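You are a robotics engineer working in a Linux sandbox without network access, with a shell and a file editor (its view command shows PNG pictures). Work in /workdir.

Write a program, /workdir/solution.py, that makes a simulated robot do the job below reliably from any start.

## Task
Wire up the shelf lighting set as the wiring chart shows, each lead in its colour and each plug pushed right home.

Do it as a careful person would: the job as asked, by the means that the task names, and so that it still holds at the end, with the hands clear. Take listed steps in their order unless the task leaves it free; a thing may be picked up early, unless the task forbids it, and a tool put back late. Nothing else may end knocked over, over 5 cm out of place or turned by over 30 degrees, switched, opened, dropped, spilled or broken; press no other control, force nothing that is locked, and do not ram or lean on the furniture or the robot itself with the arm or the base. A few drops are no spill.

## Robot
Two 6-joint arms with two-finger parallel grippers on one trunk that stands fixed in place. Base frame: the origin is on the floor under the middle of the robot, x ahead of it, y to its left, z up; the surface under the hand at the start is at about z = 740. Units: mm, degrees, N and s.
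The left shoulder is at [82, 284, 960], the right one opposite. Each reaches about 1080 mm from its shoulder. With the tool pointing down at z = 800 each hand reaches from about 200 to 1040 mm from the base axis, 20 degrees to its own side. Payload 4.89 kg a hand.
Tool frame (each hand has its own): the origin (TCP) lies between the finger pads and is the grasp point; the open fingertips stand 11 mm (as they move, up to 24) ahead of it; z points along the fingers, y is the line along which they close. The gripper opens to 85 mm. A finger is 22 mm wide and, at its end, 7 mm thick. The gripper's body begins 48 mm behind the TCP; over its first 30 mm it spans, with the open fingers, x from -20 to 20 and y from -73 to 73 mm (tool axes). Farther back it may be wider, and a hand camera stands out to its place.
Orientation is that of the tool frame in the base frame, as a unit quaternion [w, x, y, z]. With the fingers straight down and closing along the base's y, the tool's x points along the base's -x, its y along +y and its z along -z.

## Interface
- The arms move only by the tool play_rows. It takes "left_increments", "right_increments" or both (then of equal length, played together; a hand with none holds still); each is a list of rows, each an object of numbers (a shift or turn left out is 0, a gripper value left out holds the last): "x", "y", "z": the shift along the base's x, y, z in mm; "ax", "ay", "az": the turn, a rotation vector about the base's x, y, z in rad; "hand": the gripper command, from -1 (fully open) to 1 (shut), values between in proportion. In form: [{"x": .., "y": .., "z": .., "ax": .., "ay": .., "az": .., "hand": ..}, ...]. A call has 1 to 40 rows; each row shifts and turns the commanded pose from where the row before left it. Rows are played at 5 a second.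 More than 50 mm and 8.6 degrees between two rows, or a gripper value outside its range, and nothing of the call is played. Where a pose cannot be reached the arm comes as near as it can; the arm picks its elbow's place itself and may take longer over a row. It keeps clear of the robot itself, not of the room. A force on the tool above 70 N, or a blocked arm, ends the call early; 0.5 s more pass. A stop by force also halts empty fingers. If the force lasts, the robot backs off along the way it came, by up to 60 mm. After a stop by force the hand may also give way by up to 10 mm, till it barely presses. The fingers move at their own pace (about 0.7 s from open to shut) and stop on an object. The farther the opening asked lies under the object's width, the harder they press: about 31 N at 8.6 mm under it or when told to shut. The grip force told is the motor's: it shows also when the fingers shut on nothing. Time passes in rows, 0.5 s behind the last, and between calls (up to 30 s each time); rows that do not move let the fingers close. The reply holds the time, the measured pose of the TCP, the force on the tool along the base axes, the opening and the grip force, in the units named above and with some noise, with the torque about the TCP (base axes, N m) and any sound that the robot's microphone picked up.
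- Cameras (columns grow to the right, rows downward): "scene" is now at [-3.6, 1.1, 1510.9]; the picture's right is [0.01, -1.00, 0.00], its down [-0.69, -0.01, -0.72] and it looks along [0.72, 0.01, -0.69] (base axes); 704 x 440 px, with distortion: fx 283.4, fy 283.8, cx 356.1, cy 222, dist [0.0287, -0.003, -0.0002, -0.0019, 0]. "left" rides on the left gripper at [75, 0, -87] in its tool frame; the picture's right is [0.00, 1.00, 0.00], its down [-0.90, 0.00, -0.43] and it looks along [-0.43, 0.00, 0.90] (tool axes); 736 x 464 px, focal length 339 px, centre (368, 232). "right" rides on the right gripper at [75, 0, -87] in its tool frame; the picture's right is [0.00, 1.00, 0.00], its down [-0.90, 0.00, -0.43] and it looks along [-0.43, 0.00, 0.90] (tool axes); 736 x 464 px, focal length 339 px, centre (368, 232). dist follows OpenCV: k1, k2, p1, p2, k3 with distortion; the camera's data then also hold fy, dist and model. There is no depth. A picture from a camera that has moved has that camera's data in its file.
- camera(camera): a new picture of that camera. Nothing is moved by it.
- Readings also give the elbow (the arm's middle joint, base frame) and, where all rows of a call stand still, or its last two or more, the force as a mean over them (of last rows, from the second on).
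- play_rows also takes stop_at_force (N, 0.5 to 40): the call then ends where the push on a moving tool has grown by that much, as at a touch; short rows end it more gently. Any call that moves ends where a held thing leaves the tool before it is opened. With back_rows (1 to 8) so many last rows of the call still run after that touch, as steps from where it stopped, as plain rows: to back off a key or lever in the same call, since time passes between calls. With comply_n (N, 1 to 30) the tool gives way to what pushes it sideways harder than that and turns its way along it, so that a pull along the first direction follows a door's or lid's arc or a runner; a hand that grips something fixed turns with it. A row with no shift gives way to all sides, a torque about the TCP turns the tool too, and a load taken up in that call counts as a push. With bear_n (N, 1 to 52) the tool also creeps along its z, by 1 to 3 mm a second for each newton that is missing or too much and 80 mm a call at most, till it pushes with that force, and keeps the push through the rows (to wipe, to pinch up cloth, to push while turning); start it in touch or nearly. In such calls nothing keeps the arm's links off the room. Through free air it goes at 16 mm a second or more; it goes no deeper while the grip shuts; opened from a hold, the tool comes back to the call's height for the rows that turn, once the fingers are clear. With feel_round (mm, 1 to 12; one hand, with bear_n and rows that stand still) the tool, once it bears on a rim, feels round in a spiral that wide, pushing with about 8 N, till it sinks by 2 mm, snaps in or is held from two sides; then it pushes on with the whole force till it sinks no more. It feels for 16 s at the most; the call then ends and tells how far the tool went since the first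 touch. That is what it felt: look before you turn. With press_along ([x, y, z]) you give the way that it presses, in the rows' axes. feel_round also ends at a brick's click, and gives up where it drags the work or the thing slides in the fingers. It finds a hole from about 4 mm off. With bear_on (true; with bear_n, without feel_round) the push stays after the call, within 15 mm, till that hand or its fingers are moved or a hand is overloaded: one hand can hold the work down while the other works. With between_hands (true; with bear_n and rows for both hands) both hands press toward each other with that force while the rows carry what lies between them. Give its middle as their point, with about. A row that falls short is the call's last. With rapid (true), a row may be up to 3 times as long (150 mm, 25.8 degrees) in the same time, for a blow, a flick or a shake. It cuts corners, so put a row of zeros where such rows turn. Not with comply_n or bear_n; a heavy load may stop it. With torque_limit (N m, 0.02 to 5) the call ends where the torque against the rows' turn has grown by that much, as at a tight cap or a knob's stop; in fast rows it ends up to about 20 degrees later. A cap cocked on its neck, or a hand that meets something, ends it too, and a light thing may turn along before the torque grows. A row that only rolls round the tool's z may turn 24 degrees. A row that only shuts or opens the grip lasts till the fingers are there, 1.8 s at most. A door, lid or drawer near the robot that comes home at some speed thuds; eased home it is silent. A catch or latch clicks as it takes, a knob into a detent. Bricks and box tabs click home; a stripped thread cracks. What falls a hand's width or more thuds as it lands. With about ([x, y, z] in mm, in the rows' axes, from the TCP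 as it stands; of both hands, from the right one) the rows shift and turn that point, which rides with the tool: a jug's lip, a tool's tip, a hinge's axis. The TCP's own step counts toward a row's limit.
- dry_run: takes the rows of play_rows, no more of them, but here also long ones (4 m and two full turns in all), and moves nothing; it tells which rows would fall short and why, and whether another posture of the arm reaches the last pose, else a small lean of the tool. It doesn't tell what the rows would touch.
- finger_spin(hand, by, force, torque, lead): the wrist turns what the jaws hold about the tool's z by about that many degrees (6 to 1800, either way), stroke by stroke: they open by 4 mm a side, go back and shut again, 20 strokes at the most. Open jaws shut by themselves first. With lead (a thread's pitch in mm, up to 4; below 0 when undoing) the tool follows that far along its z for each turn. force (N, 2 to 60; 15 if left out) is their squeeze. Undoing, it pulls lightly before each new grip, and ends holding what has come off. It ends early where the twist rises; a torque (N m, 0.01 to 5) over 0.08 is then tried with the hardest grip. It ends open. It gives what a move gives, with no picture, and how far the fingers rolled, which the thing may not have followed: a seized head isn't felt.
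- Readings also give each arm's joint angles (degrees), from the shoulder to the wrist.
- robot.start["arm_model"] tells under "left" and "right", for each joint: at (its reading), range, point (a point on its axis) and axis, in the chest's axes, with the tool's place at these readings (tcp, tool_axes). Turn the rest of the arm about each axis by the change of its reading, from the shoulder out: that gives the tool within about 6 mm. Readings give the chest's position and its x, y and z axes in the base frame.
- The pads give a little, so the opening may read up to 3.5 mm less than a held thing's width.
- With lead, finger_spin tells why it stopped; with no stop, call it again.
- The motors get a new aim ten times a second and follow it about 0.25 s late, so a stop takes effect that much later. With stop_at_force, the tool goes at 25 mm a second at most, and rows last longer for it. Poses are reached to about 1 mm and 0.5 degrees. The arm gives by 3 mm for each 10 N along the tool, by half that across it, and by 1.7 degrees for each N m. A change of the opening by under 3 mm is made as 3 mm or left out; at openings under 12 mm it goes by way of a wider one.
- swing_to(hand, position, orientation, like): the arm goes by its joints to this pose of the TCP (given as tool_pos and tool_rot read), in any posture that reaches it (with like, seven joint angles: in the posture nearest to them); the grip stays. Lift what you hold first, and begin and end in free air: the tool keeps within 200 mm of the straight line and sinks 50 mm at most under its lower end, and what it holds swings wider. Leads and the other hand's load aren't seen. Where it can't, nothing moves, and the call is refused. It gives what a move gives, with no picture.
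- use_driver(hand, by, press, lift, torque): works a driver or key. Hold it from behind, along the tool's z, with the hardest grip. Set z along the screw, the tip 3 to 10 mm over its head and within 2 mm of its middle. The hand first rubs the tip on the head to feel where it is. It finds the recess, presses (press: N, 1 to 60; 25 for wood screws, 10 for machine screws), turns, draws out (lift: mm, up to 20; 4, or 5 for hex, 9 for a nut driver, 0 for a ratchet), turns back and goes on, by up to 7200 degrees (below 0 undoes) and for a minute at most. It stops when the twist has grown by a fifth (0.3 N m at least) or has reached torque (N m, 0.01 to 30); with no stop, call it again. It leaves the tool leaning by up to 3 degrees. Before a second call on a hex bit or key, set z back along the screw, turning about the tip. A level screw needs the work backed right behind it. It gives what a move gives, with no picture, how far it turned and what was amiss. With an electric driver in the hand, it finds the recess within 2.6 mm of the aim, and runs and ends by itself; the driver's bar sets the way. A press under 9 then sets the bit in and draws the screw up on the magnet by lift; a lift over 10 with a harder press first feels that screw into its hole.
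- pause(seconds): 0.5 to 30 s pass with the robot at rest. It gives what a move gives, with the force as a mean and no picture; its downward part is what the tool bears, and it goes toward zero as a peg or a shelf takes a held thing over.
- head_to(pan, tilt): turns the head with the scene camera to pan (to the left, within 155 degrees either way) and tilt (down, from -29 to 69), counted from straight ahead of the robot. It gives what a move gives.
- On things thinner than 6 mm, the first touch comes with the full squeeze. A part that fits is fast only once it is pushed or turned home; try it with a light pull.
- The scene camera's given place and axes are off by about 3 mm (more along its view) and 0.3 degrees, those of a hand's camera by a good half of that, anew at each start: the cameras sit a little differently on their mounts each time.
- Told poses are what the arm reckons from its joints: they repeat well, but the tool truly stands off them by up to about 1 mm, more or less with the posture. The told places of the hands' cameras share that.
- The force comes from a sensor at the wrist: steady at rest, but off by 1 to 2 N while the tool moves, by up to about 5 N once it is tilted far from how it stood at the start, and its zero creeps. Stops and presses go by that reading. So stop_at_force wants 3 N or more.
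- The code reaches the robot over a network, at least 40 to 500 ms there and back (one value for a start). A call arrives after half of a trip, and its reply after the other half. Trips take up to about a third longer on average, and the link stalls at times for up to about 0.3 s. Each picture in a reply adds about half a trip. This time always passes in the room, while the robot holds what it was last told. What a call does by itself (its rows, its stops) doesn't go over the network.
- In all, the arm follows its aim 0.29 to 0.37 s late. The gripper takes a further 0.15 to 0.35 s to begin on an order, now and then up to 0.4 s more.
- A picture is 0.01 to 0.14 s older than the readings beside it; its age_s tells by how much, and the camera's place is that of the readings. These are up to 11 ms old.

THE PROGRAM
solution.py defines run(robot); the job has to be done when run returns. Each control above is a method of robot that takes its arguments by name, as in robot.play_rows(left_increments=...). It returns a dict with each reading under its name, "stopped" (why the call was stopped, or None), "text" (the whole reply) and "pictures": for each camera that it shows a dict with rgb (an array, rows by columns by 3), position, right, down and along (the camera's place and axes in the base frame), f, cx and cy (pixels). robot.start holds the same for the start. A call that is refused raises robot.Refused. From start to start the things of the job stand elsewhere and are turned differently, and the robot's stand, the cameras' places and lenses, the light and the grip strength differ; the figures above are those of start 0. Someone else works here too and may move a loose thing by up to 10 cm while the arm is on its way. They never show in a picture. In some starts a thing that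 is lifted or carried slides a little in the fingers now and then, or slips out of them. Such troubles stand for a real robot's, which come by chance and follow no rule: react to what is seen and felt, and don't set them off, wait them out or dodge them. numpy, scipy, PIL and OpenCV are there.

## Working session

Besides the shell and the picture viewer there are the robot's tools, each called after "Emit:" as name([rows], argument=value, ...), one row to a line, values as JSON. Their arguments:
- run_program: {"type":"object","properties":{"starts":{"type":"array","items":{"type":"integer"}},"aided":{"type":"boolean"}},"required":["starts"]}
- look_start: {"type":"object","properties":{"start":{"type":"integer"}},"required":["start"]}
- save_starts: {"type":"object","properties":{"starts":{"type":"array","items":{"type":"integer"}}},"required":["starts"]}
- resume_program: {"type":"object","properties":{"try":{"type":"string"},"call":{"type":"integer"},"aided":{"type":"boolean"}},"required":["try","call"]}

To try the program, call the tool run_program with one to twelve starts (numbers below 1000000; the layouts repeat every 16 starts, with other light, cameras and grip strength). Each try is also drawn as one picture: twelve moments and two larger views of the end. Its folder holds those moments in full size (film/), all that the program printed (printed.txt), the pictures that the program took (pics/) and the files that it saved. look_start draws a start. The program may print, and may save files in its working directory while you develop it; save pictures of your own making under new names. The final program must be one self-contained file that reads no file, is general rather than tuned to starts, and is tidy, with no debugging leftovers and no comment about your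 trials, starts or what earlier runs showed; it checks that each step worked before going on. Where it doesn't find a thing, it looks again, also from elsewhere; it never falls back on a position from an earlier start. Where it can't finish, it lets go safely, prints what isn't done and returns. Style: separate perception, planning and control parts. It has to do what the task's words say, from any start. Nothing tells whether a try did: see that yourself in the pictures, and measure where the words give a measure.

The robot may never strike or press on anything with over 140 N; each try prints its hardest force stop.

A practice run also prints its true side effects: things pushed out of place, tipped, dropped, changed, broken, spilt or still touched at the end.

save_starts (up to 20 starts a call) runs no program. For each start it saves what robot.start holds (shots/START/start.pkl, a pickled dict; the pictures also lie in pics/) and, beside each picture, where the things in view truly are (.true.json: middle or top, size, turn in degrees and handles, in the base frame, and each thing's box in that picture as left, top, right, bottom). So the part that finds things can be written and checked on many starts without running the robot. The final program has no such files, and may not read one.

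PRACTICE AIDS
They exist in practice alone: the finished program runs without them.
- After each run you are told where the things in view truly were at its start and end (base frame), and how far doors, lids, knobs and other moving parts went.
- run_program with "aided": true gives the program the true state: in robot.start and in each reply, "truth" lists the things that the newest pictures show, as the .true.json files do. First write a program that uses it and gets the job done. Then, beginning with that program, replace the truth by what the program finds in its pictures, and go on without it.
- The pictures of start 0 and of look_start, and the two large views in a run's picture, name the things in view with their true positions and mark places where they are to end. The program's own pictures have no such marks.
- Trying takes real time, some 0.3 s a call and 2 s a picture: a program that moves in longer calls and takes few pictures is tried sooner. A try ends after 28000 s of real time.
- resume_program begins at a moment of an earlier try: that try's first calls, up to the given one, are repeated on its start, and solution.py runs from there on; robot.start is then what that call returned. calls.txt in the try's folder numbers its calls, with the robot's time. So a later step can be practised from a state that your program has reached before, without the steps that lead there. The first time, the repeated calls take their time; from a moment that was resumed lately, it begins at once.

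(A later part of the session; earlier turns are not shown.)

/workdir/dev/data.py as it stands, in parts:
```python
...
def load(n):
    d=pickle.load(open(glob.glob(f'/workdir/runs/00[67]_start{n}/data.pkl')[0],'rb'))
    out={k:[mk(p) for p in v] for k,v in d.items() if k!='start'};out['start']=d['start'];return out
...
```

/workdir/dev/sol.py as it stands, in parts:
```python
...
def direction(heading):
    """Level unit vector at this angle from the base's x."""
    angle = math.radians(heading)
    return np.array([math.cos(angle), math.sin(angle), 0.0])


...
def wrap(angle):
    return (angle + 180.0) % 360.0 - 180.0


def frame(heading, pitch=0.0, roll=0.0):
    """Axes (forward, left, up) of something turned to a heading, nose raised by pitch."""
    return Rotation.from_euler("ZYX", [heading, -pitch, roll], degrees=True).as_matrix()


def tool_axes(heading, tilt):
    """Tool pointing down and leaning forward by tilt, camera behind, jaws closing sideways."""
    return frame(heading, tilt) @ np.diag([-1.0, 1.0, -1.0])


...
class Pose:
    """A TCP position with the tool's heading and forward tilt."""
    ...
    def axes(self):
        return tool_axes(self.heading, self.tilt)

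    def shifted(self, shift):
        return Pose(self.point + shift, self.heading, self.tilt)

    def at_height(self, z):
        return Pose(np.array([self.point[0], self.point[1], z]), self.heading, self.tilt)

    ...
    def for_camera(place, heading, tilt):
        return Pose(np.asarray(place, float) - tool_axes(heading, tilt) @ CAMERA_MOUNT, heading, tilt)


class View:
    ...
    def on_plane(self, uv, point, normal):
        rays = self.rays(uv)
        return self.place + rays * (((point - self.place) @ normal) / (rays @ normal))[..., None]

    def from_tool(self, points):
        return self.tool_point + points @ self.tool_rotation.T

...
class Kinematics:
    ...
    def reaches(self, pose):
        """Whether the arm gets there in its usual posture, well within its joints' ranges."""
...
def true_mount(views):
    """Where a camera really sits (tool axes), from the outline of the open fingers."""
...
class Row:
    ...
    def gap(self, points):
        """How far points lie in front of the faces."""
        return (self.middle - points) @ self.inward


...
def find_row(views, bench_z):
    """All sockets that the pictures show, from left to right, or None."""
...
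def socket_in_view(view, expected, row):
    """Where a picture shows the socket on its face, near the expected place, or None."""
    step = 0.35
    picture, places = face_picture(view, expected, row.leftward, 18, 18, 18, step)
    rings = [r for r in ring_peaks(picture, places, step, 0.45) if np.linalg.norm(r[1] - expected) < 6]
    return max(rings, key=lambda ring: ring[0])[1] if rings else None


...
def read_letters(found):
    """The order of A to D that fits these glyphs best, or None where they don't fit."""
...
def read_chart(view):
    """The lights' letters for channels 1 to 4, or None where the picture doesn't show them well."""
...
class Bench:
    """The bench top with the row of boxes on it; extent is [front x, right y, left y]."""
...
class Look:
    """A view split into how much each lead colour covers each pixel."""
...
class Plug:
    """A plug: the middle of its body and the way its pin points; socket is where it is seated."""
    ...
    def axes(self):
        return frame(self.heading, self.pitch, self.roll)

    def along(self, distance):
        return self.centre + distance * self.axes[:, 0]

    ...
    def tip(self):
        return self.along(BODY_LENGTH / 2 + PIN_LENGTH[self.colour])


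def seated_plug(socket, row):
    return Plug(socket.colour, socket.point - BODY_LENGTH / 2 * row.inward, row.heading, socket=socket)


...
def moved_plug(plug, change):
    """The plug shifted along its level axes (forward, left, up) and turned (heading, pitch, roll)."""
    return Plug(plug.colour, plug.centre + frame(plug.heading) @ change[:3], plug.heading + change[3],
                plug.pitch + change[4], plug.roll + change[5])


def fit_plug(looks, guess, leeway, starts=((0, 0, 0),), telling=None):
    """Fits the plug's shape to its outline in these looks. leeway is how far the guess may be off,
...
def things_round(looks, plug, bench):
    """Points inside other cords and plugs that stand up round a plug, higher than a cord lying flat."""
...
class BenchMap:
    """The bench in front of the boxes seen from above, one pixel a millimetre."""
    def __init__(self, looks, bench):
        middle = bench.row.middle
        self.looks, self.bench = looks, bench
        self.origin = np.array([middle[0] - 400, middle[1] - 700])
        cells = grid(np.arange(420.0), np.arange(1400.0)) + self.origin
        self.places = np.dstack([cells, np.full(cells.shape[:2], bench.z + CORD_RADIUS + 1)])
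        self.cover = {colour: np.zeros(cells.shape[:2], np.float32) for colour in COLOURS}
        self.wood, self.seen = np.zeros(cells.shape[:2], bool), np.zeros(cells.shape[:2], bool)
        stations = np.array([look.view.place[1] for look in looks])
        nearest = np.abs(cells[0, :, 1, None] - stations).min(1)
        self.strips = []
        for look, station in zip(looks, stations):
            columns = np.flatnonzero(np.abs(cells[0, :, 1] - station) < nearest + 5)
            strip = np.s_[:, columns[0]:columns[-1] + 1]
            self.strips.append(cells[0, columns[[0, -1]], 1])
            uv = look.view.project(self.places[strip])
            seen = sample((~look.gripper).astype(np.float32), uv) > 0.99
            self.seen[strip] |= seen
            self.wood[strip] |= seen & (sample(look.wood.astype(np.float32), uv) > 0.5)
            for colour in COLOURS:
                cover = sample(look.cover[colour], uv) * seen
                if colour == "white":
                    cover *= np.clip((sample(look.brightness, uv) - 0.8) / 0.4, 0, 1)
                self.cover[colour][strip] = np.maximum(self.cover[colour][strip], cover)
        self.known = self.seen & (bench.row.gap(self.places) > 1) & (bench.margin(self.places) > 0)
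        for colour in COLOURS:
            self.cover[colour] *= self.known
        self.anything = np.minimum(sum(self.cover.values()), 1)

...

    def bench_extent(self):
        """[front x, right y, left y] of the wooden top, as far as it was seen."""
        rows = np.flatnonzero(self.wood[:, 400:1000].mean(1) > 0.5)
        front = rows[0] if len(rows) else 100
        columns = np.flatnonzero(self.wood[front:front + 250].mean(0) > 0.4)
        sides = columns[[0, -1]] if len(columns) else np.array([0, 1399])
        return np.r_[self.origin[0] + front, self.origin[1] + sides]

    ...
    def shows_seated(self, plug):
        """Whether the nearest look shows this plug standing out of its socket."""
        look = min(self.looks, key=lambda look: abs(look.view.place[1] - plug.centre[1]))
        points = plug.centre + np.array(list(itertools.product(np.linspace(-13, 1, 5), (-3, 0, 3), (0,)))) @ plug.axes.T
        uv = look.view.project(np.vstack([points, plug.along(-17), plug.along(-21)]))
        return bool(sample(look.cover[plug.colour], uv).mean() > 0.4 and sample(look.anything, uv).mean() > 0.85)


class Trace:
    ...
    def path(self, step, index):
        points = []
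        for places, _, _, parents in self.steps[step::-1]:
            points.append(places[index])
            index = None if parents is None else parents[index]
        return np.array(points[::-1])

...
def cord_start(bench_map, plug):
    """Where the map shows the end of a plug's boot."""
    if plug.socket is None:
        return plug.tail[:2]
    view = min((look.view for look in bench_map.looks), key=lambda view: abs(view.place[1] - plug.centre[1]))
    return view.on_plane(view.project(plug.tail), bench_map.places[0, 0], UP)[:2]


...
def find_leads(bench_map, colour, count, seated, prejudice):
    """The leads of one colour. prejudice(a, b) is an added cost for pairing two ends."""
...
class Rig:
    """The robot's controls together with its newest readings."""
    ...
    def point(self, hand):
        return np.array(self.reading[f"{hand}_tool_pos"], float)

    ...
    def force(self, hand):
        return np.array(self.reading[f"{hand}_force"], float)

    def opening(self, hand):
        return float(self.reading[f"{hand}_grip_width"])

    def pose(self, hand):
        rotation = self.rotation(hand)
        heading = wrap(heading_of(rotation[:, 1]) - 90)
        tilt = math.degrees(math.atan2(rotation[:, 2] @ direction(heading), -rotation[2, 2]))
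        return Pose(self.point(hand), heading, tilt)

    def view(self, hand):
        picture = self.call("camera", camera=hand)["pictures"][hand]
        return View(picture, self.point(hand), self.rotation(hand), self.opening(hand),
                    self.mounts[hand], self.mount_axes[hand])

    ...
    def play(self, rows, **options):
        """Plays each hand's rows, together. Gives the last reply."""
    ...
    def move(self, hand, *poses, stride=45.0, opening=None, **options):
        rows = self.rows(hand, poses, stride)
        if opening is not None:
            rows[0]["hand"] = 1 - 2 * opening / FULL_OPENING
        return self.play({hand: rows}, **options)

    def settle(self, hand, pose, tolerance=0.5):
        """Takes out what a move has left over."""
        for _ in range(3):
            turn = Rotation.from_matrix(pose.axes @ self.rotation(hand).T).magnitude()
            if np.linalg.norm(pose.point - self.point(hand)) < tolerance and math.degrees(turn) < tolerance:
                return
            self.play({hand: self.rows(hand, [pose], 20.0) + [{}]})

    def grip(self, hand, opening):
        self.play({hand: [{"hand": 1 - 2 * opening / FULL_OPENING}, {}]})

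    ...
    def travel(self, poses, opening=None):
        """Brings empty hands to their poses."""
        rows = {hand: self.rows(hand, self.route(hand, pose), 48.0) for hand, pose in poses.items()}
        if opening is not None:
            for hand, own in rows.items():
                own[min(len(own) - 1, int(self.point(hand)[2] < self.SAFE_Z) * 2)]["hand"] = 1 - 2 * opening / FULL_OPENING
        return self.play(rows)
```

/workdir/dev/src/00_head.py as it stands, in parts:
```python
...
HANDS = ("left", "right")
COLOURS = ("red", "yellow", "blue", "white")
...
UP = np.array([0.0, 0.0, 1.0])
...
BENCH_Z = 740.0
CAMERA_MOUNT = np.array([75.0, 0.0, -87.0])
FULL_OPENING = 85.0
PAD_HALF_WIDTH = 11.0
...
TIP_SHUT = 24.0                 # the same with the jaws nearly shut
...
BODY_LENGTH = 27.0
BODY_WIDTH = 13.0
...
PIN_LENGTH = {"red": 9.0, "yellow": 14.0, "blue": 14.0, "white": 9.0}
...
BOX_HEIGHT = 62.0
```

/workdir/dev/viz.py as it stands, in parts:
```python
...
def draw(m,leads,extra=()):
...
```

View /workdir/v/a.png

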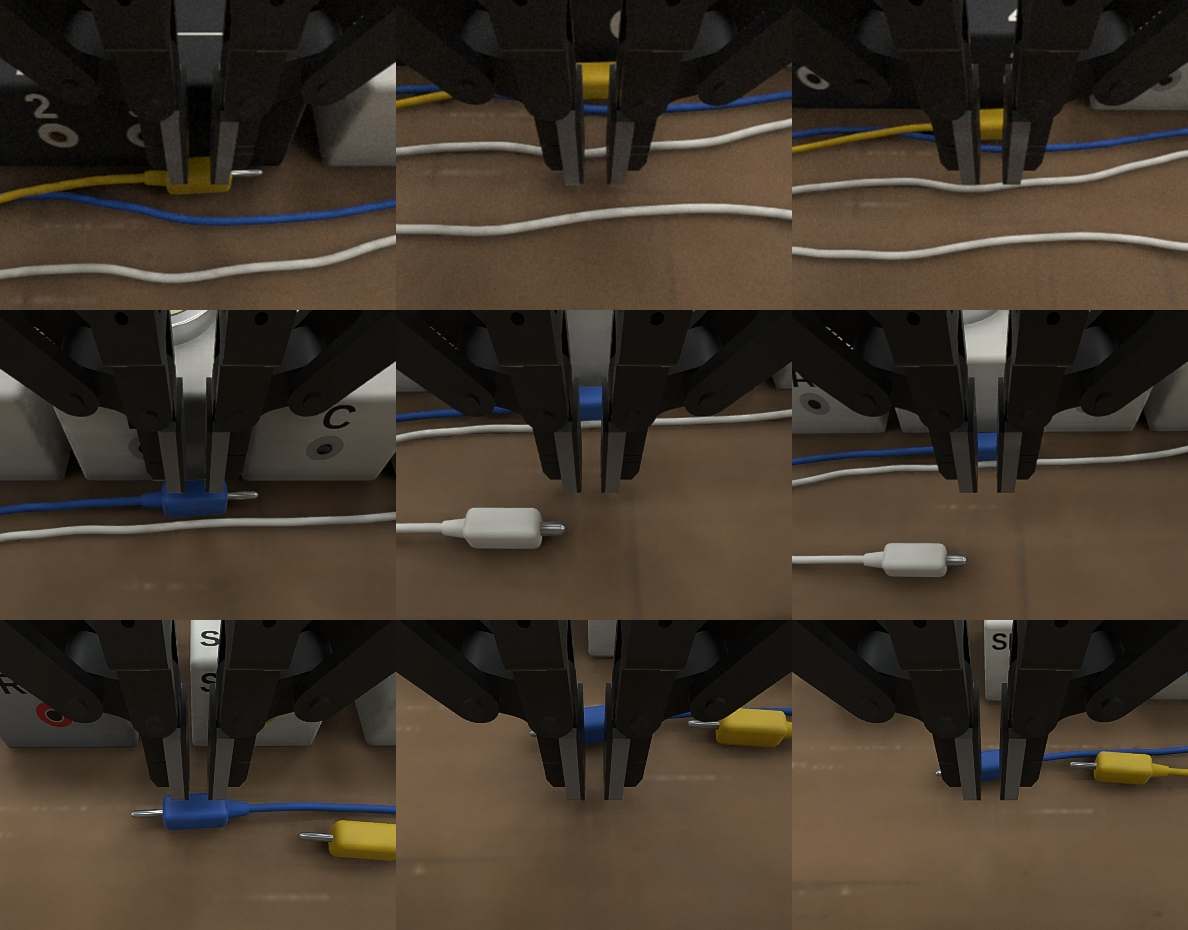

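```bash
cd /workdir/dev; cat > e6.py <<'E'
import sys; sys.path.insert(0,'/workdir/dev')
from sol import *
import pickle
np.set_printoptions(precision=1,suppress=True,linewidth=200)
def mkrig(robot,n):
    st=pickle.load(open(f'/workdir/shots/{n}/start.pkl','rb'))
    class R: 
        start=st
        def __getattr__(s,k): return getattr(robot,k)
    rig=Rig(R());rig.reading.update(robot.start);return rig
def run(robot):
    rig=mkrig(robot,13);h='left';out=[]
    def where():
        out.append(rig.view(h));t=min((t for t in rig.reading['truth'] if 'plug' in t['name']),key=lambda t:np.linalg.norm(np.array(t['centre'])-rig.point(h)));return np.array(t['centre'])
    for F,tilt,op,step in ((10,0,8,2),(20,0,0,5),(6,-6,8,2),(10,10,8,2)):
        c=where();print('plug',c,'F',F,'tilt',tilt)
        R=tool_axes(0,tilt);pose=Pose(np.array([min(c[0]+6,882.4),c[1]+2,754.])-24*R[:,2],0,tilt)
        rig.move(h,pose.shifted([0,0,10]),opening=op);rig.settle(h,pose.shifted([0,0,10]))
        r=rig.move(h,pose.shifted([0,0,-8]),stride=1.5,stop_at_force=4)
        rig.play({h:[{'z':-F/3.}, {}]});print(' press',rig.point(h)-pose.point,rig.force(h),where())
        for j in range(3):
            rig.play({h:[{'x':-step*1.}]*(6//step)});print(' drag',rig.point(h)-pose.point,rig.force(h),where())
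        rig.play({h:[{'z':6.}]*3})
    print(where())
    pickle.dump(out,open('data.pkl','wb'))
E
cp e6.py ../solution.py
```

```text
(no output)
```

Emit:
resume_program(try="008_start13", call=39, aided=true)

```text
start 13: the program ran to its end; ended at 127 s after 55 calls; force stops 0; side effects: none; picture: runs/009_start13/film.png
truly, at the start (base frame, mm): red lead middle [671.0, 409.0, 743.0]; red plug middle [658.0, 670.0, 746.0], turned 3.0 degrees; red plug middle [684.0, 148.0, 746.0], turned -177.0 degrees; yellow lead middle [825.0, 411.0, 743.0]; yellow plug middle [768.0, 666.0, 746.0], turned 9.0 degrees; yellow plug middle [887.0, 157.0, 747.0], turned -177.0 degrees; blue lead middle [872.0, 236.0, 743.0]; blue plug middle [863.0, 500.0, 746.0], turned 2.0 degrees; blue plug middle [882.0, -26.0, 746.0], turned -177.0 degrees; white lead middle [656.0, 219.0, 743.0]; white plug middle [643.0, 480.0, 746.0], turned 3.0 degrees; white plug middle [669.0, -42.0, 746.0], turned -177.0 degrees; white lead middle [815.0, 270.0, 743.0]; white plug middle [821.0, 531.0, 746.0], turned 1.0 degrees; white plug middle [811.0, 9.0, 746.0], turned 179.0 degrees; white lead middle [771.0, 153.0, 743.0]
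truly, at the end (base frame, mm): red lead middle [671.0, 409.0, 743.0]; red plug middle [658.0, 670.0, 746.0], turned 3.0 degrees; red plug middle [684.0, 148.0, 746.0], turned -177.0 degrees; yellow lead middle [817.0, 411.0, 743.0]; yellow plug middle [845.0, 153.0, 746.0], turned 178.0 degrees; blue lead middle [856.0, 237.0, 743.0]; blue plug middle [881.0, -21.0, 746.0], turned -165.0 degrees; white lead middle [656.0, 219.0, 743.0]; white plug middle [669.0, -42.0, 746.0], turned -177.0 degrees; white lead middle [815.0, 270.0, 743.0]; white plug middle [811.0, 9.0, 746.0], turned 179.0 degrees; white lead middle [771.0, 153.0, 743.0]; white plug middle [770.0, -108.0, 746.0], turned 180.0 degrees; white lead middle [852.0, 75.0, 743.0]; white plug middle [828.0, 334.0, 746.0], turned 7.0 degrees; white plug middle [883.0, -184.0, 746.0], turned -176.0 degrees
plug [887. 157. 747.] F 10 tilt 0
 press [ 0.2 -0.5 -0.3] [-0.8  0.   6. ] [887. 157. 746.]
 drag [-4.6 -0.4 -0.1] [3.2 0.5 5.1] [883. 157. 746.]
 drag [-11.2  -0.1  -0.3] [ 3.4 -0.5  5.2] [877. 157. 746.]
 drag [-16.1  -0.5  -0.4] [3.5 0.1 4.6] [871. 156. 746.]
plug [871. 156. 746.] F 20 tilt 0
 press [ 0.6  0.1 -0.7] [-3.3  1.  13.3] [872. 156. 746.]
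 drag [-1.8  0.1 -0.6] [ 6.2 -0.2 10.7] [870. 156. 746.]
 drag [-6.9 -0.1 -0.8] [ 5.9  0.  10.6] [868. 156. 746.]
 drag [-12.    0.   -0.5] [ 6.2 -0.5 10.7] [864. 155. 746.]
plug [862. 155. 747.] F 6 tilt -6
 press [ 0.6  0.  -0.3] [ 1.2 -0.3  4. ] [862. 155. 746.]
 drag [-4.7 -0.1 -0.4] [ 2.9 -0.3  3.7] [857. 155. 746.]
 drag [-10.9  -0.4  -0.2] [2.  0.  2.5] [850. 154. 746.]
 drag [-16.8  -0.4  -0.4] [2.5 0.2 4. ] [844. 154. 746.]
plug [844. 154. 747.] F 10 tilt 10
 press [0.2 0.2 1.6] [-0.7  0.   6. ] [844. 154. 746.]
 drag [-4.8  0.2  1.2] [1.3 0.1 5.2] [843. 154. 747.]
 drag [-11.5   0.7   0.1] [ 1.  -0.6  3.9] [843. 154. 747.]
 drag [-17.9   0.5  -1.2] [0.6 0.5 2.5] [843. 154. 747.]
[845. 153. 746.]
```

```bash
cd /workdir/dev; python - <<'E'
p='/workdir/dev/src/30_lead_vision.py';s=open(p).read()
s=s.replace('''        stations = np.array([look.view.place[1] for look in looks])
        nearest = np.abs(cells[0, :, 1, None] - stations).min(1)
        self.strips = []
        for look, station in zip(looks, stations):''','''        self.stations = np.array([look.view.on_plane(look.view.centre, bench.z * UP, UP)[1] for look in looks])
        nearest = np.abs(cells[0, :, 1, None] - self.stations).min(1)
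        self.strips = []
        for look, station in zip(looks, self.stations):''')
s=s.replace('''    def bench_extent(self):''','''    def look_at(self, point):
        return self.looks[np.abs(self.stations - point[1]).argmin()]

    def bench_extent(self):''')
s=s.replace('''        look = min(self.looks, key=lambda look: abs(look.view.place[1] - plug.centre[1]))
''','''        look = self.look_at(plug.centre)
''')
s=s.replace('''    view = min((look.view for look in bench_map.looks), key=lambda view: abs(view.place[1] - plug.centre[1]))
''','''    view = bench_map.look_at(plug.centre).view
''')
open(p,'w').write(s)
E
cat > src/40_planning.py <<'E'


# ======================================================================================
# Planning: which sockets belong together, where to look from and how to grip
# ======================================================================================

def wiring(row, chart):
    """The pairs of sockets to be joined, each with the controller's first, or None where the row
    and the chart don't make up a whole set."""
    def sockets(colour, on_controller):
        return [s for s in row.sockets if s.colour == colour and s.on_controller == on_controller]

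    channels, lights = sockets("white", True), sockets("white", False)
    letters = read_letters([light.glyph for light in lights])
    if letters is None or len(channels) != len(chart):
        return None
    pairs = [(channel, lights[letters.index(letter)]) for channel, letter in zip(channels, chart)]
    for number, ((channel, light), letter) in enumerate(zip(pairs, chart), 1):
        channel.name, light.name = f"channel {number}", f"light {letter}"
    for colour in COLOURS[:3]:
        inner, outer = sockets(colour, True), sockets(colour, False)
        if len(inner) != 1 or len(outer) != 1:
            return None
        inner[0].name, outer[0].name = f"the controller's {colour} socket", f"the other {colour} socket"
        pairs.append((inner[0], outer[0]))
    return pairs


def side_of(hand):
    return 1 if hand == "left" else -1


def other_hand(hand):
    return HANDS[hand == "left"]


def hands_for(point):
    """Both hands, the nearer first."""
    return HANDS if point[1] > 0 else HANDS[::-1]


def parking(hand):
    return Pose(np.array([540.0, 580.0 * side_of(hand), BENCH_Z + 280]), 0.0, 0.0)


def close_up_poses(arm, plug, bench):
    """Three poses from which a hand's camera sees a plug from different sides, or None."""
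    for heading in sorted((90, -90, 0), key=lambda h: abs(wrap(h - plug.heading)) + 40 * (h == 0)):
        places = [plug.centre + frame(heading) @ [ahead, aside, 0] for ahead, aside in ((-15, 80), (-15, -80), (-140, 0))]
        for furthest in (0, 50, 100):
            poses = [Pose.for_camera([*place[:2], bench.z + 190], heading, 0) for place in places]
            for pose in poses:
                pose.point += min(bench.row.gap(pose.point) - furthest, 0) * bench.row.inward
            if np.ptp([pose.point[0] for pose in poses]) > 75 and all(map(arm.reaches, poses)):
                return poses
    return None


def finger_thickness(height):
    """How far a finger and its links stand out from its pad's face, at a height over its tip."""
    return np.interp(height, (3, 8, 33, 44, 70), (7.5, 13.5, 17, 33, 45))


def clears_boxes(pose, opening, bench):
    """Whether the fingers, their links and the camera keep off the boxes."""
    corners = [(x * (PAD_HALF_WIDTH if height < 44 else 20), y * (opening / 2 + finger_thickness(height)), TIP_SHUT - height)
               for height in (0, 8, 20, 33, 44, 52, 60, 70) for x in (-1, 1) for y in (-1, 1)]
    corners += list(CAMERA_MOUNT + 20 * np.array(list(itertools.product((-1, 1), repeat=3))))
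    points = pose.point + np.array(corners) @ pose.axes.T
    return bool(np.all((bench.row.gap(points) > 1.5) | (points[:, 2] > bench.z + BOX_HEIGHT)))


def between_pads(pose, opening, points):
    """How many of these points the fingers would meet as they come down and shut."""
    local = (points - pose.point) @ pose.axes
    height = TIP_SHUT - local[:, 2]
    return int(np.sum((height > -0.5) & (np.abs(local[:, 0]) < PAD_HALF_WIDTH + 0.5) & (np.abs(local[:, 1]) > 5)
                      & (np.abs(local[:, 1]) < opening / 2 + finger_thickness(height))))


def tips_pose(place, heading, tilt, lowest):
    """The pose with the fingertips' front corners over a place and their lowest at a height."""
    sine, cosine = math.sin(math.radians(tilt)), math.cos(math.radians(tilt))
    point = place - (TIP_SHUT * sine + PAD_HALF_WIDTH * cosine) * direction(heading)
    return Pose(np.array([point[0], point[1], lowest + TIP_SHUT * cosine + PAD_HALF_WIDTH * abs(sine)]), heading, tilt)


@dataclass
class Hold:
    """How a plug sits between the pads: its middle in the tool's axes, and by how much the tool
    leans forward when the plug is level."""
    colour: str
    centre: np.ndarray
    tilt: float

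    @staticmethod
    def of(plug, pose):
        return Hold(plug.colour, (plug.centre - pose.point) @ pose.axes * [1, 0, 1], pose.tilt - plug.pitch)

    def plug_at(self, pose):
        return Plug(self.colour, pose.point + pose.axes @ self.centre, pose.heading, pose.tilt - self.tilt)

    def pose_for(self, centre, heading):
        return Pose(centre - tool_axes(heading, self.tilt) @ self.centre, heading, self.tilt)

    def at_socket(self, point, row, depth):
        """The pose with the pin's tip so deep in a socket; below 0 it is still outside."""
        return self.pose_for(point + (depth - BODY_LENGTH / 2 - PIN_LENGTH[self.colour]) * row.inward, row.heading)


@dataclass
class Grasp:
    pose: Pose
    opening: float
    cost: float


def plug_grasp(plug, tilt, things, bench):
    """The best grip across a plug's body that meets nothing else, or None."""
    grasps = []
    near = things[np.linalg.norm(things[:, :2] - plug.centre[:2], axis=1) < 36]
    width = BODY_WIDTH + 4 * abs(math.sin(math.radians(2 * plug.roll)))
    for setback, below, play in itertools.product((5.5, 3.0, 9.0, 13.0), (4.8, 1.7), (9.0, 4.5)):
        lowest = max(plug.centre[2] - below, bench.z + BODY_WIDTH / 2 - below)
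        pose = tips_pose(plug.along(BODY_LENGTH / 2 - setback), plug.heading, tilt + plug.pitch, lowest)
        met = between_pads(pose, width + play, near)
        if met <= 6 and clears_boxes(pose, width + play, bench):
            grasps.append(Grasp(pose, width + play, met + 0.5 * abs(setback - 5.5) + 2 * (below < 3) + (play < 6)))
    return min(grasps, key=lambda grasp: grasp.cost, default=None)


def serving_hands(arms, plug, socket, bench):
    """The (hand, tilt) choices with which a plug can be both picked up and pushed home."""
    choices = []
    for tilt, hand in itertools.product((13, 19, 25, 30), hands_for((plug.centre + socket.point) / 2)):
        pose = tips_pose(plug.along(8), plug.heading, tilt + plug.pitch, bench.z + 3)
        home = Hold.of(plug, pose).at_socket(socket.point, bench.row, PIN_LENGTH[plug.colour] + 6)
        if all(hand != chosen for chosen, _ in choices) and abs(plug.heading) < 160 and all(
                arms[hand].reaches(p) for p in (pose, home, pose.shifted(60 * UP))):
            choices.append((hand, tilt))
    return choices


def rake_pose(arm, plug, bench):
    """Where the fingertips touch the top of a plug that lies too near the boxes, or None."""
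    for tilt in (-6, -3, 0, 3):
        lean = (BOX_HEIGHT - BODY_WIDTH) * math.tan(math.radians(max(-tilt, 0)))
        room = bench.row.gap(plug.centre) - 1.5 - lean
        if room > (BODY_WIDTH / 2 if tilt < 0 else 0):
            pose = tips_pose(plug.centre + min(room, 17) * bench.row.inward, bench.row.heading, tilt, bench.z + BODY_WIDTH)
            if arm.reaches(pose):
                return pose
    return None
E
cat > src/60_skills.py <<'E'


# ======================================================================================
# Control: handling plugs
# ======================================================================================

class Mishap(Exception):
    """A step that didn't work; the hand is empty and clear again."""


class Skills:
    """Guarded motions that look at, pick up, carry and push home one plug."""
    CARRY_HEIGHT = 58.0
    CORD_PULL = 6.0

    def __init__(self, rig, bench):
        self.rig, self.bench, self.row = rig, bench, bench.row

    def bring(self, hand, pose, opening):
        """Brings one empty hand to a pose, the other keeping out of its way."""
        other = other_hand(hand)
        if np.linalg.norm(self.rig.point(other) - parking(other).point) > 20:
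            self.rig.travel({other: parking(other)})
        self.rig.travel({hand: pose}, opening)

    def let_go(self, hand, opening=20.0):
        self.rig.grip(hand, opening)
        pose = self.rig.pose(hand)
        self.rig.move(hand, pose.shifted(-25 * pose.axes[:, 2]), pose.shifted(-25 * pose.axes[:, 2] + 30 * UP), stride=13)

    def inspect(self, hand, guess):
        """Looks at a plug from close by. Gives it and the points that other things take up round it."""
        looks = []
        for pose in close_up_poses(self.rig.arms[hand], guess, self.bench):
            if looks:
                self.rig.move(hand, pose)
            else:
                self.bring(hand, pose, FULL_OPENING)
            looks.append(Look(self.rig.view(hand), self.bench))
        plug, quality = fit_plug(looks, guess, (4, 4, 3, 8, 6, 10), starts=((0, 0, 0), (3, 0, 0), (-3, 0, 0)))
        log("inspect", plug, "quality %.2f" % quality, looks=looks, plug=plug)
        if quality < 0.35:
            raise Mishap("the plug isn't where it was seen")
        return plug, things_round(looks, plug, self.bench)

    def pick(self, hand, plug, grasp):
        """Grips a plug where it lies and tells how it is held."""
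        rig, pose = self.rig, grasp.pose
        above = pose.shifted(-30 * pose.axes[:, 2])
        rig.move(hand, above.at_height(rig.point(hand)[2]), above.shifted(15 * UP), above, opening=grasp.opening)
        rig.settle(hand, above)
        look = Look(rig.view(hand), self.bench)
        seen, quality = fit_plug([look], plug, (1.5, 2, 0.3, 2, 0.5, 1))
        log("pregrasp", (seen.centre - plug.centre) @ frame(plug.heading), "quality %.2f" % quality, looks=[look], plug=seen)
        if quality < 0.25:
            raise Mishap("the plug has moved")
        shift = (seen.centre - plug.centre) * [1, 1, 0]
        plug, pose = moved_plug(plug, np.r_[shift @ frame(plug.heading), 0, 0, 0]), pose.shifted(shift)
        if rig.move(hand, pose.shifted(-16 * pose.axes[:, 2]), pose, stride=4, stop_at_force=5)["stopped"]:
            log("descent stopped", rig.point(hand) - pose.point)
            if rig.point(hand)[2] > pose.point[2] + 2.5:
                self.let_go(hand, grasp.opening)
                raise Mishap("the fingers met something beside the plug")
        else:
            rig.settle(hand, pose, 0.8)
        rig.grip(hand, 0)
        log("gripped", rig.opening(hand), rig.reading[hand + "_gripper_force"], rig.point(hand) - pose.point)
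        if abs(rig.opening(hand) - BODY_WIDTH) > 1.6:
            self.let_go(hand, grasp.opening)
            raise Mishap("the fingers didn't shut on the plug alone")
        return Hold.of(plug, rig.pose(hand))

    def carry(self, hand, poses):
        """Moves a held plug; lets it go where its cord is caught."""
        reply = self.rig.move(hand, *poses, stride=20, stop_at_force=self.CORD_PULL)
        log("carried", self.rig.point(hand), self.rig.force(hand), self.rig.opening(hand), reply["stopped"])
        if reply["stopped"] or self.rig.opening(hand) < BODY_WIDTH - 3:
            self.let_go(hand)
            raise Mishap("the lead was caught or slipped")

    def plug_in(self, hand, hold, socket):
        rig, row = self.rig, self.row
        length = PIN_LENGTH[hold.colour]
        log("held", looks=[Look(rig.view(hand), self.bench)], plug=hold.plug_at(rig.pose(hand)), hold=hold)
        here = hold.plug_at(rig.pose(hand))
        lifted = np.array([*here.centre[:2], self.bench.z + self.CARRY_HEIGHT])
        clear = lifted + min(row.gap(lifted) - 85, 0) * row.inward
        front = np.array([*(socket.point - 85 * row.inward)[:2], lifted[2]])
        self.carry(hand, [hold.pose_for(lifted, here.heading), hold.pose_for(clear, here.heading),
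                          hold.pose_for(clear + 0.3 * (front - clear), row.heading), hold.pose_for(front, row.heading)])
        log("held", looks=[Look(rig.view(hand), self.bench)], plug=hold.plug_at(rig.pose(hand)), hold=hold)
        before = hold.at_socket(socket.point, row, -14)
        self.carry(hand, [before.at_height(rig.point(hand)[2]), before])
        rig.settle(hand, before)
        view = rig.view(hand)
        seen = socket_in_view(view, socket.point, row)
        log("socket", None if seen is None else seen - socket.point, looks=[Look(view, self.bench)], plug=hold.plug_at(rig.pose(hand)), hold=hold, socket=socket)
        aim = socket.point if seen is None else socket.point + ((seen - socket.point) @ row.leftward) * row.leftward
        for aside, up in ((0, 0), (0, 2.5), (0, -2.5), (2.5, 0), (-2.5, 0)):
            point = aim + aside * row.leftward + up * UP
            rig.settle(hand, hold.at_socket(point, row, -4))
            rig.move(hand, hold.at_socket(point, row, length + 3), stride=2, stop_at_force=14)
            depth = -row.gap(hold.plug_at(rig.pose(hand)).tip)
            log("push", aside, up, "depth %.1f" % depth, rig.force(hand), rig.reading.get("heard"))
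            if depth > 3.5:
                break
        else:
            self.let_go(hand)
            raise Mishap("the plug doesn't find its socket")
        for _ in range(10):
            reply = rig.play({hand: [dict(zip("xyz", map(float, 1.5 * row.inward))), {}]})
            depth = -row.gap(hold.plug_at(rig.pose(hand)).tip)
            log(" home", "depth %.1f" % depth, rig.force(hand), reply.get("heard"))
            if -rig.force(hand) @ row.inward > 29 or depth > length + 2:
                break
        rig.play({hand: [dict(zip("xyz", map(float, row.inward * (rig.force(hand) @ row.inward + 3) / 3.6))), {}]})
        log(" eased", "depth %.1f" % -row.gap(hold.plug_at(rig.pose(hand)).tip), rig.force(hand), looks=[Look(rig.view(hand), self.bench)], plug=seated_plug(socket, row))
        self.let_go(hand)

    def rake(self, hand, plug, pose):
        """Draws a plug away from the boxes under the fingertips."""
        rig, back = self.rig, -self.row.inward
        self.bring(hand, pose.shifted(70 * UP), 8.0)
        rig.move(hand, pose.shifted(10 * UP), stride=10, stop_at_force=8)
        rig.settle(hand, pose.shifted(10 * UP))
        rig.move(hand, pose.shifted(-7 * UP), stride=1.5, stop_at_force=4)
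        log("rake", pose.tilt, rig.point(hand) - pose.point)
        stroke = 14.0 if pose.tilt >= 0 else 62 - self.row.gap(plug.centre)
        rig.play({hand: [{"z": -2.6}, {}] + [dict(zip("xyz", map(float, 2 * back)))] * round(stroke / 2) + [{"z": 8.0}] * 4})
E
cat > src/70_job.py <<'E'


# ======================================================================================
# The job
# ======================================================================================

class Job:
    MOST_STEPS = 40

    def __init__(self, robot):
        self.rig = Rig(robot)
        self.bench = self.skills = self.pairs = None
        self.seated = []
        self.mishaps = []

    def find_set(self):
        rig, views = self.rig, {hand: [] for hand in HANDS}
        for k in range(4):
            rig.travel({"left": Pose(np.array([840, 600 - 160 * k, BENCH_Z + 144]), 0, 45),
                        "right": Pose(np.array([840, -40 - 160 * k, BENCH_Z + 144]), 0, 45)}, FULL_OPENING)
            for hand in HANDS:
                views[hand].append(rig.view(hand))
        for hand in HANDS:
            rig.mounts[hand] = true_mount(views[hand])
            for view in views[hand]:
                view.place = view.from_tool(rig.mounts[hand])
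        row = find_row(views["left"] + views["right"], BENCH_Z)
        self.bench = Bench(BENCH_Z, row)
        self.skills = Skills(rig, self.bench)
        hand = hands_for(row.middle)[0]
        self.skills.bring(hand, Pose.for_camera(row.middle + [-135, -20, 211], 0, 56.6), FULL_OPENING)
        self.pairs = wiring(row, read_chart(rig.view(hand)))

    def survey(self):
        views, middle = [], self.bench.row.middle
        for k in range(3):
            self.rig.travel({"left": Pose.for_camera([middle[0] - 115, middle[1] + 410 - 190 * k, BENCH_Z + 280], 90, -12),
                             "right": Pose.for_camera([middle[0] - 115, middle[1] - 30 - 190 * k, BENCH_Z + 280], -90, -12)},
                            FULL_OPENING)
            views += [self.rig.view(hand) for hand in HANDS]
        if self.bench.extent is None:
            self.bench.extent = BenchMap([Look(view, self.bench) for view in views], self.bench).bench_extent()
        bench_map = BenchMap([Look(view, self.bench) for view in views], self.bench)
        log("seated", [(plug.socket.name, bench_map.shows_seated(plug)) for plug in self.seated if not bench_map.shows_seated(plug)])
        leads = [lead for colour in COLOURS for lead in find_leads(
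            bench_map, colour, sum(inner.colour == colour for inner, _ in self.pairs),
            [plug for plug in self.seated if plug.colour == colour], lambda a, b: 0)]
        log("survey", [(lead.colour[0], len(lead.ends), round(min(lead.sureness, 99))) for lead in leads], bench_map=bench_map, leads=leads, job=self)
        return bench_map, leads

    def partner(self, socket):
        return next(pair[pair[0] is socket] for pair in self.pairs if socket in pair)

    def moves(self, leads):
        taken, moves = [plug.socket for plug in self.seated], []
        for lead in leads:
            loose = [end for end in lead.ends if end.socket is None]
            fixed = [end for end in lead.ends if end.socket is not None]
            if loose and fixed:
                moves.append((-1000, loose[0], self.partner(fixed[0].socket)))
            elif len(loose) == 2:
                free = [p for p in self.pairs if p[0].colour == lead.colour and p[0] not in taken and p[1] not in taken]
                if free:
                    pair = sorted(min(free, key=lambda p: p[0].point[1]), key=lambda s: s.point[1])
                    for plug, socket in zip(sorted(loose, key=lambda p: p.centre[1]), pair):
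                        moves.append((pair[1].point[1] + 50 * socket.on_controller + 0.1 * self.bench.row.gap(plug.centre), plug, socket))
        return sorted(moves, key=lambda m: m[0] + 700 * sum(np.linalg.norm(m[1].centre - c) < 8 for c in self.mishaps))

    def step(self, plug, socket):
        skills, arms = self.skills, self.rig.arms
        if self.bench.row.gap(plug.centre) < 47:
            for hand in hands_for(plug.centre):
                pose = rake_pose(arms[hand], plug, self.bench)
                if pose:
                    return skills.rake(hand, plug, pose)
            raise Mishap("can't rake")
        for hand, tilt in serving_hands(arms, plug, socket, self.bench):
            if close_up_poses(arms[hand], plug, self.bench):
                plug, things = skills.inspect(hand, plug)
                grasp = plug_grasp(plug, tilt, things, self.bench)
                log("grasp", hand, tilt, grasp)
                if grasp is None:
                    raise Mishap("no room")
                skills.plug_in(hand, skills.pick(hand, plug, grasp), socket)
                return self.seated.append(seated_plug(socket, self.bench.row))
        raise Mishap("out of reach")

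    def run(self):
        self.find_set()
        for _ in range(self.MOST_STEPS):
            moves = self.moves(self.survey()[1])
            if not moves or len(self.mishaps) > 5:
                break
            _, plug, socket = moves[0]
            log("STEP", plug, socket.name)
            try:
                self.step(plug, socket)
            except Mishap as mishap:
                log("MISHAP", mishap)
                self.mishaps.append(plug.centre)
        self.rig.travel({hand: parking(hand) for hand in HANDS})
        print("seated", len(self.seated))


def run(robot):
    Job(robot).run()
E
cat > dbg.py <<'E'
"""development only: logging to log.txt and pictures"""
import numpy as np,cv2,pickle,os,sys,time
np.set_printoptions(precision=1,suppress=True,linewidth=250)
N=[0];CALLS=[0];F=open('log.txt','w') if os.path.basename(os.getcwd())!='dev' else sys.stdout
def fmt(a):
    if type(a).__name__=='Plug': return '%s%s h%.0f p%.0f r%.0f'%(a.colour,a.centre,a.heading,a.pitch,a.roll)
    if type(a).__name__=='Grasp': return 'open %.1f cost %.1f z %.1f'%(a.opening,a.cost,a.pose.point[2])
    return str(a)[:260]
def small(v):
    import copy
    v=copy.copy(v);v.rgb=cv2.imencode('.jpg',v.rgb,[1,97,cv2.IMWRITE_JPEG_SAMPLING_FACTOR,cv2.IMWRITE_JPEG_SAMPLING_FACTOR_444])[1];return v
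def log(*a,looks=None,plug=None,bench_map=None,leads=None,job=None,**kw):
    import viz
    tag=''
    if looks is not None or bench_map is not None:
        N[0]+=1;tag='%03d_%s'%(N[0],a[0].strip().split()[0])
        if looks is not None:
            pickle.dump(dict(views=[small(l.view) for l in looks],plug=plug,**kw),open(tag+'.pkl','wb'))
        else:
            cv2.imwrite(tag+'.jpg',viz.draw(bench_map,leads)[...,::-1])
            st={k:v for k,v in job.__dict__.items() if k not in('rig','skills')}
            pickle.dump(dict(views=[small(l.view) for l in bench_map.looks],leads=leads,job=st,mounts=job.rig.mounts,mount_axes=job.rig.mount_axes,call=CALLS[0]),open(tag+'.pkl','wb'))
    print('[%d]'%CALLS[0],*map(fmt,a),tag[:3] and '#'+tag[:3],file=F,flush=True)
class Counted:
    def __init__(s,r,start=None): s.r=r;s.start=start or r.start;s.Refused=r.Refused
    def __getattr__(s,k):
        def f(**kw):
            CALLS[0]+=1;return getattr(s.r,k)(**kw)
        return f
E
cat > build.sh <<'E'
#!/bin/bash
cd /workdir/dev; (cat src/00_head.py; echo "from dbg import log"; cat src/[1-9]*.py) > sol.py
cat > ../solution.py <<'F'
import sys; sys.path.insert(0,'/workdir/dev')
import sol,dbg
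def run(robot): sol.run(dbg.Counted(robot))
F
E
./build.sh; python -c "import sol"
```

```text
(no output)
```

Emit:
run_program(starts=[7,8,0,13], aided=true)

```text
start 7: the program ran to its end; ended at 962 s after 577 calls; force stops 0; side effects: none; picture: runs/010_start7/film.png
truly, at the start (base frame, mm): red lead middle [662.0, 21.0, 743.0]; red plug middle [646.0, 282.0, 746.0], turned 3.0 degrees; red plug middle [678.0, -240.0, 746.0], turned -177.0 degrees; yellow lead middle [730.0, 89.0, 743.0]; yellow plug middle [717.0, 352.0, 746.0], turned 3.0 degrees; yellow plug middle [744.0, -174.0, 746.0], turned -177.0 degrees; blue lead middle [814.0, -65.0, 743.0]; blue plug middle [799.0, 197.0, 746.0], turned 4.0 degrees; blue plug middle [850.0, -325.0, 746.0], turned -172.0 degrees; white lead middle [642.0, -103.0, 743.0]; white plug middle [644.0, 158.0, 746.0], turned 0.0 degrees; white plug middle [639.0, -364.0, 746.0], turned 180.0 degrees; white lead middle [728.0, -217.0, 743.0]; white plug middle [722.0, 44.0, 746.0], turned 2.0 degrees; white plug middle [736.0, -478.0, 746.0], turned -178.0 degrees; white lead middle [795.0, -74.0, 743.0]
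truly, at the end (base frame, mm): red lead middle [665.0, 21.0, 743.0]; red plug middle [646.0, 282.0, 746.0], turned 4.0 degrees; red plug middle [696.0, -238.0, 746.0], turned -167.0 degrees; yellow lead middle [744.0, 72.0, 745.0]; yellow plug middle [883.0, 235.0, 764.0], turned -90.0 degrees; yellow plug middle [740.0, -176.0, 746.0], turned -177.0 degrees; blue lead middle [810.0, -7.0, 754.0]; blue plug middle [883.0, 145.0, 764.0], turned -90.0 degrees; blue plug middle [883.0, -15.0, 764.0], turned -90.0 degrees; white lead middle [768.0, -218.0, 752.0]; white plug middle [881.0, -50.0, 764.0], turned -90.0 degrees; white plug middle [881.0, -378.0, 764.0], turned -90.0 degrees; white lead middle [776.0, -119.0, 753.0]; white plug middle [881.0, -85.0, 764.0], turned -90.0 degrees; white plug middle [881.0, -230.0, 764.0], turned -90.0 degrees; white lead middle [797.0, -245.0, 748.0]
seated 10

start 8: the program ran to its end; ended at 734 s after 501 calls; force stops 0; side effects: none; picture: runs/010_start8/film.png
truly, at the start (base frame, mm): red lead middle [773.0, 192.0, 743.0]; red plug middle [767.0, 451.0, 746.0], turned -1.0 degrees; red plug middle [782.0, -68.0, 746.0], turned -179.0 degrees; yellow lead middle [747.0, 85.0, 743.0]; yellow plug middle [754.0, 348.0, 746.0], turned -3.0 degrees; yellow plug middle [751.0, -178.0, 746.0], turned 180.0 degrees; blue lead middle [760.0, 109.0, 744.0]; blue plug middle [810.0, 360.0, 746.0], turned -12.0 degrees; blue plug middle [681.0, -134.0, 746.0], turned 168.0 degrees; white lead middle [653.0, 14.0, 743.0]; white plug middle [640.0, 275.0, 746.0], turned 3.0 degrees; white plug middle [667.0, -247.0, 746.0], turned -177.0 degrees; white lead middle [723.0, -51.0, 743.0]; white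 plug middle [712.0, 205.0, 746.0], turned -11.0 degrees; white plug middle [722.0, -310.0, 746.0], turned -176.0 degrees; white lead middle [766.0, -92.0, 743.0]
truly, at the end (base frame, mm): red lead middle [773.0, 192.0, 743.0]; red plug middle [767.0, 451.0, 746.0], turned -1.0 degrees; red plug middle [782.0, -68.0, 746.0], turned -179.0 degrees; yellow lead middle [747.0, 85.0, 743.0]; yellow plug middle [754.0, 348.0, 746.0], turned -4.0 degrees; yellow plug middle [751.0, -178.0, 746.0], turned 180.0 degrees; blue lead middle [751.0, 101.0, 749.0]; blue plug middle [883.0, 245.0, 764.0], turned -90.0 degrees; blue plug middle [702.0, -130.0, 746.0], turned -163.0 degrees; white lead middle [769.0, -123.0, 753.0]; white plug middle [881.0, 50.0, 764.0], turned -90.0 degrees; white plug middle [881.0, -278.0, 764.0], turned -90.0 degrees; white lead middle [759.0, -50.0, 751.0]; white plug middle [881.0, 15.0, 764.0], turned -90.0 degrees; white plug middle [881.0, -130.0, 764.0], turned -90.0 degrees; white lead middle [784.0, -146.0, 746.0]
seated 8

start 0: the program ran to its end; ended at 940 s after 539 calls; force stops 0; side effects: none; picture: runs/010_start0/film.png
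truly, at the start (base frame, mm): red lead middle [656.0, 198.0, 743.0]; red plug middle [654.0, 460.0, 746.0], turned 0.0 degrees; red plug middle [657.0, -63.0, 746.0], turned -180.0 degrees; yellow lead middle [864.0, 39.0, 743.0]; yellow plug middle [853.0, 300.0, 746.0], turned 2.0 degrees; yellow plug middle [882.0, -223.0, 746.0], turned -176.0 degrees; blue lead middle [757.0, 51.0, 743.0]; blue plug middle [770.0, 314.0, 746.0], turned -3.0 degrees; blue plug middle [746.0, -212.0, 746.0], turned 177.0 degrees; white lead middle [631.0, 55.0, 743.0]; white plug middle [638.0, 316.0, 746.0], turned -2.0 degrees; white plug middle [623.0, -206.0, 746.0], turned 178.0 degrees; white lead middle [696.0, 18.0, 743.0]; white plug middle [711.0, 279.0, 746.0], turned -4.0 degrees; white plug middle [679.0, -243.0, 746.0], turned 176.0 degrees; white lead middle [803.0, -123.0, 744.0]
truly, at the end (base frame, mm): red lead middle [655.0, 200.0, 743.0]; red plug middle [655.0, 461.0, 746.0], turned 1.0 degrees; red plug middle [656.0, -61.0, 746.0], turned 179.0 degrees; yellow lead middle [843.0, 45.0, 743.0]; yellow plug middle [835.0, 304.0, 746.0], turned -5.0 degrees; yellow plug middle [886.0, -214.0, 746.0], turned -174.0 degrees; blue lead middle [779.0, 110.0, 750.0]; blue plug middle [883.0, 245.0, 764.0], turned -90.0 degrees; blue plug middle [883.0, 85.0, 764.0], turned -90.0 degrees; white lead middle [783.0, 11.0, 751.0]; white plug middle [881.0, 15.0, 764.0], turned -90.0 degrees; white plug middle [881.0, -130.0, 764.0], turned -90.0 degrees; white lead middle [793.0, -154.0, 752.0]; white plug middle [881.0, -20.0, 764.0], turned -90.0 degrees; white plug middle [881.0, -352.0, 764.0], turned -90.0 degrees; white lead middle [751.0, -82.0, 746.0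]
seated 7

start 13: the program ran to its end; ended at 1077 s after 621 calls; force stops 0; side effects: none; picture: runs/010_start13/film.png
truly, at the start (base frame, mm): red lead middle [671.0, 409.0, 743.0]; red plug middle [658.0, 670.0, 746.0], turned 3.0 degrees; red plug middle [684.0, 148.0, 746.0], turned -177.0 degrees; yellow lead middle [825.0, 411.0, 743.0]; yellow plug middle [768.0, 666.0, 746.0], turned 9.0 degrees; yellow plug middle [887.0, 157.0, 747.0], turned -177.0 degrees; blue lead middle [872.0, 236.0, 743.0]; blue plug middle [863.0, 500.0, 746.0], turned 2.0 degrees; blue plug middle [882.0, -26.0, 746.0], turned -177.0 degrees; white lead middle [656.0, 219.0, 743.0]; white plug middle [643.0, 480.0, 746.0], turned 3.0 degrees; white plug middle [669.0, -42.0, 746.0], turned -177.0 degrees; white lead middle [815.0, 270.0, 743.0]; white plug middle [821.0, 531.0, 746.0], turned 1.0 degrees; white plug middle [811.0, 9.0, 746.0], turned 179.0 degrees; white lead middle [771.0, 153.0, 743.0]
truly, at the end (base frame, mm): red lead middle [670.0, 410.0, 743.0]; red plug middle [658.0, 671.0, 746.0], turned 3.0 degrees; red plug middle [723.0, 164.0, 750.0], turned -141.0 degrees; yellow lead middle [809.0, 405.0, 743.0]; yellow plug middle [768.0, 666.0, 746.0], turned 9.0 degrees; yellow plug middle [869.0, 153.0, 747.0], turned -144.0 degrees; blue lead middle [822.0, 285.0, 753.0]; blue plug middle [883.0, 445.0, 764.0], turned -90.0 degrees; blue plug middle [883.0, 285.0, 764.0], turned -89.0 degrees; white lead middle [771.0, 176.0, 754.0]; white plug middle [881.0, 215.0, 764.0], turned -90.0 degrees; white plug middle [881.0, 70.0, 764.0], turned -91.0 degrees; white lead middle [751.0, 211.0, 745.0]; white plug middle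 [881.0, 250.0, 764.0], turned -90.0 degrees; white plug middle [762.0, 11.0, 746.0], turned 172.0 degrees; white lead middle [771.0, 16.0, 750.0]
seated 9
```

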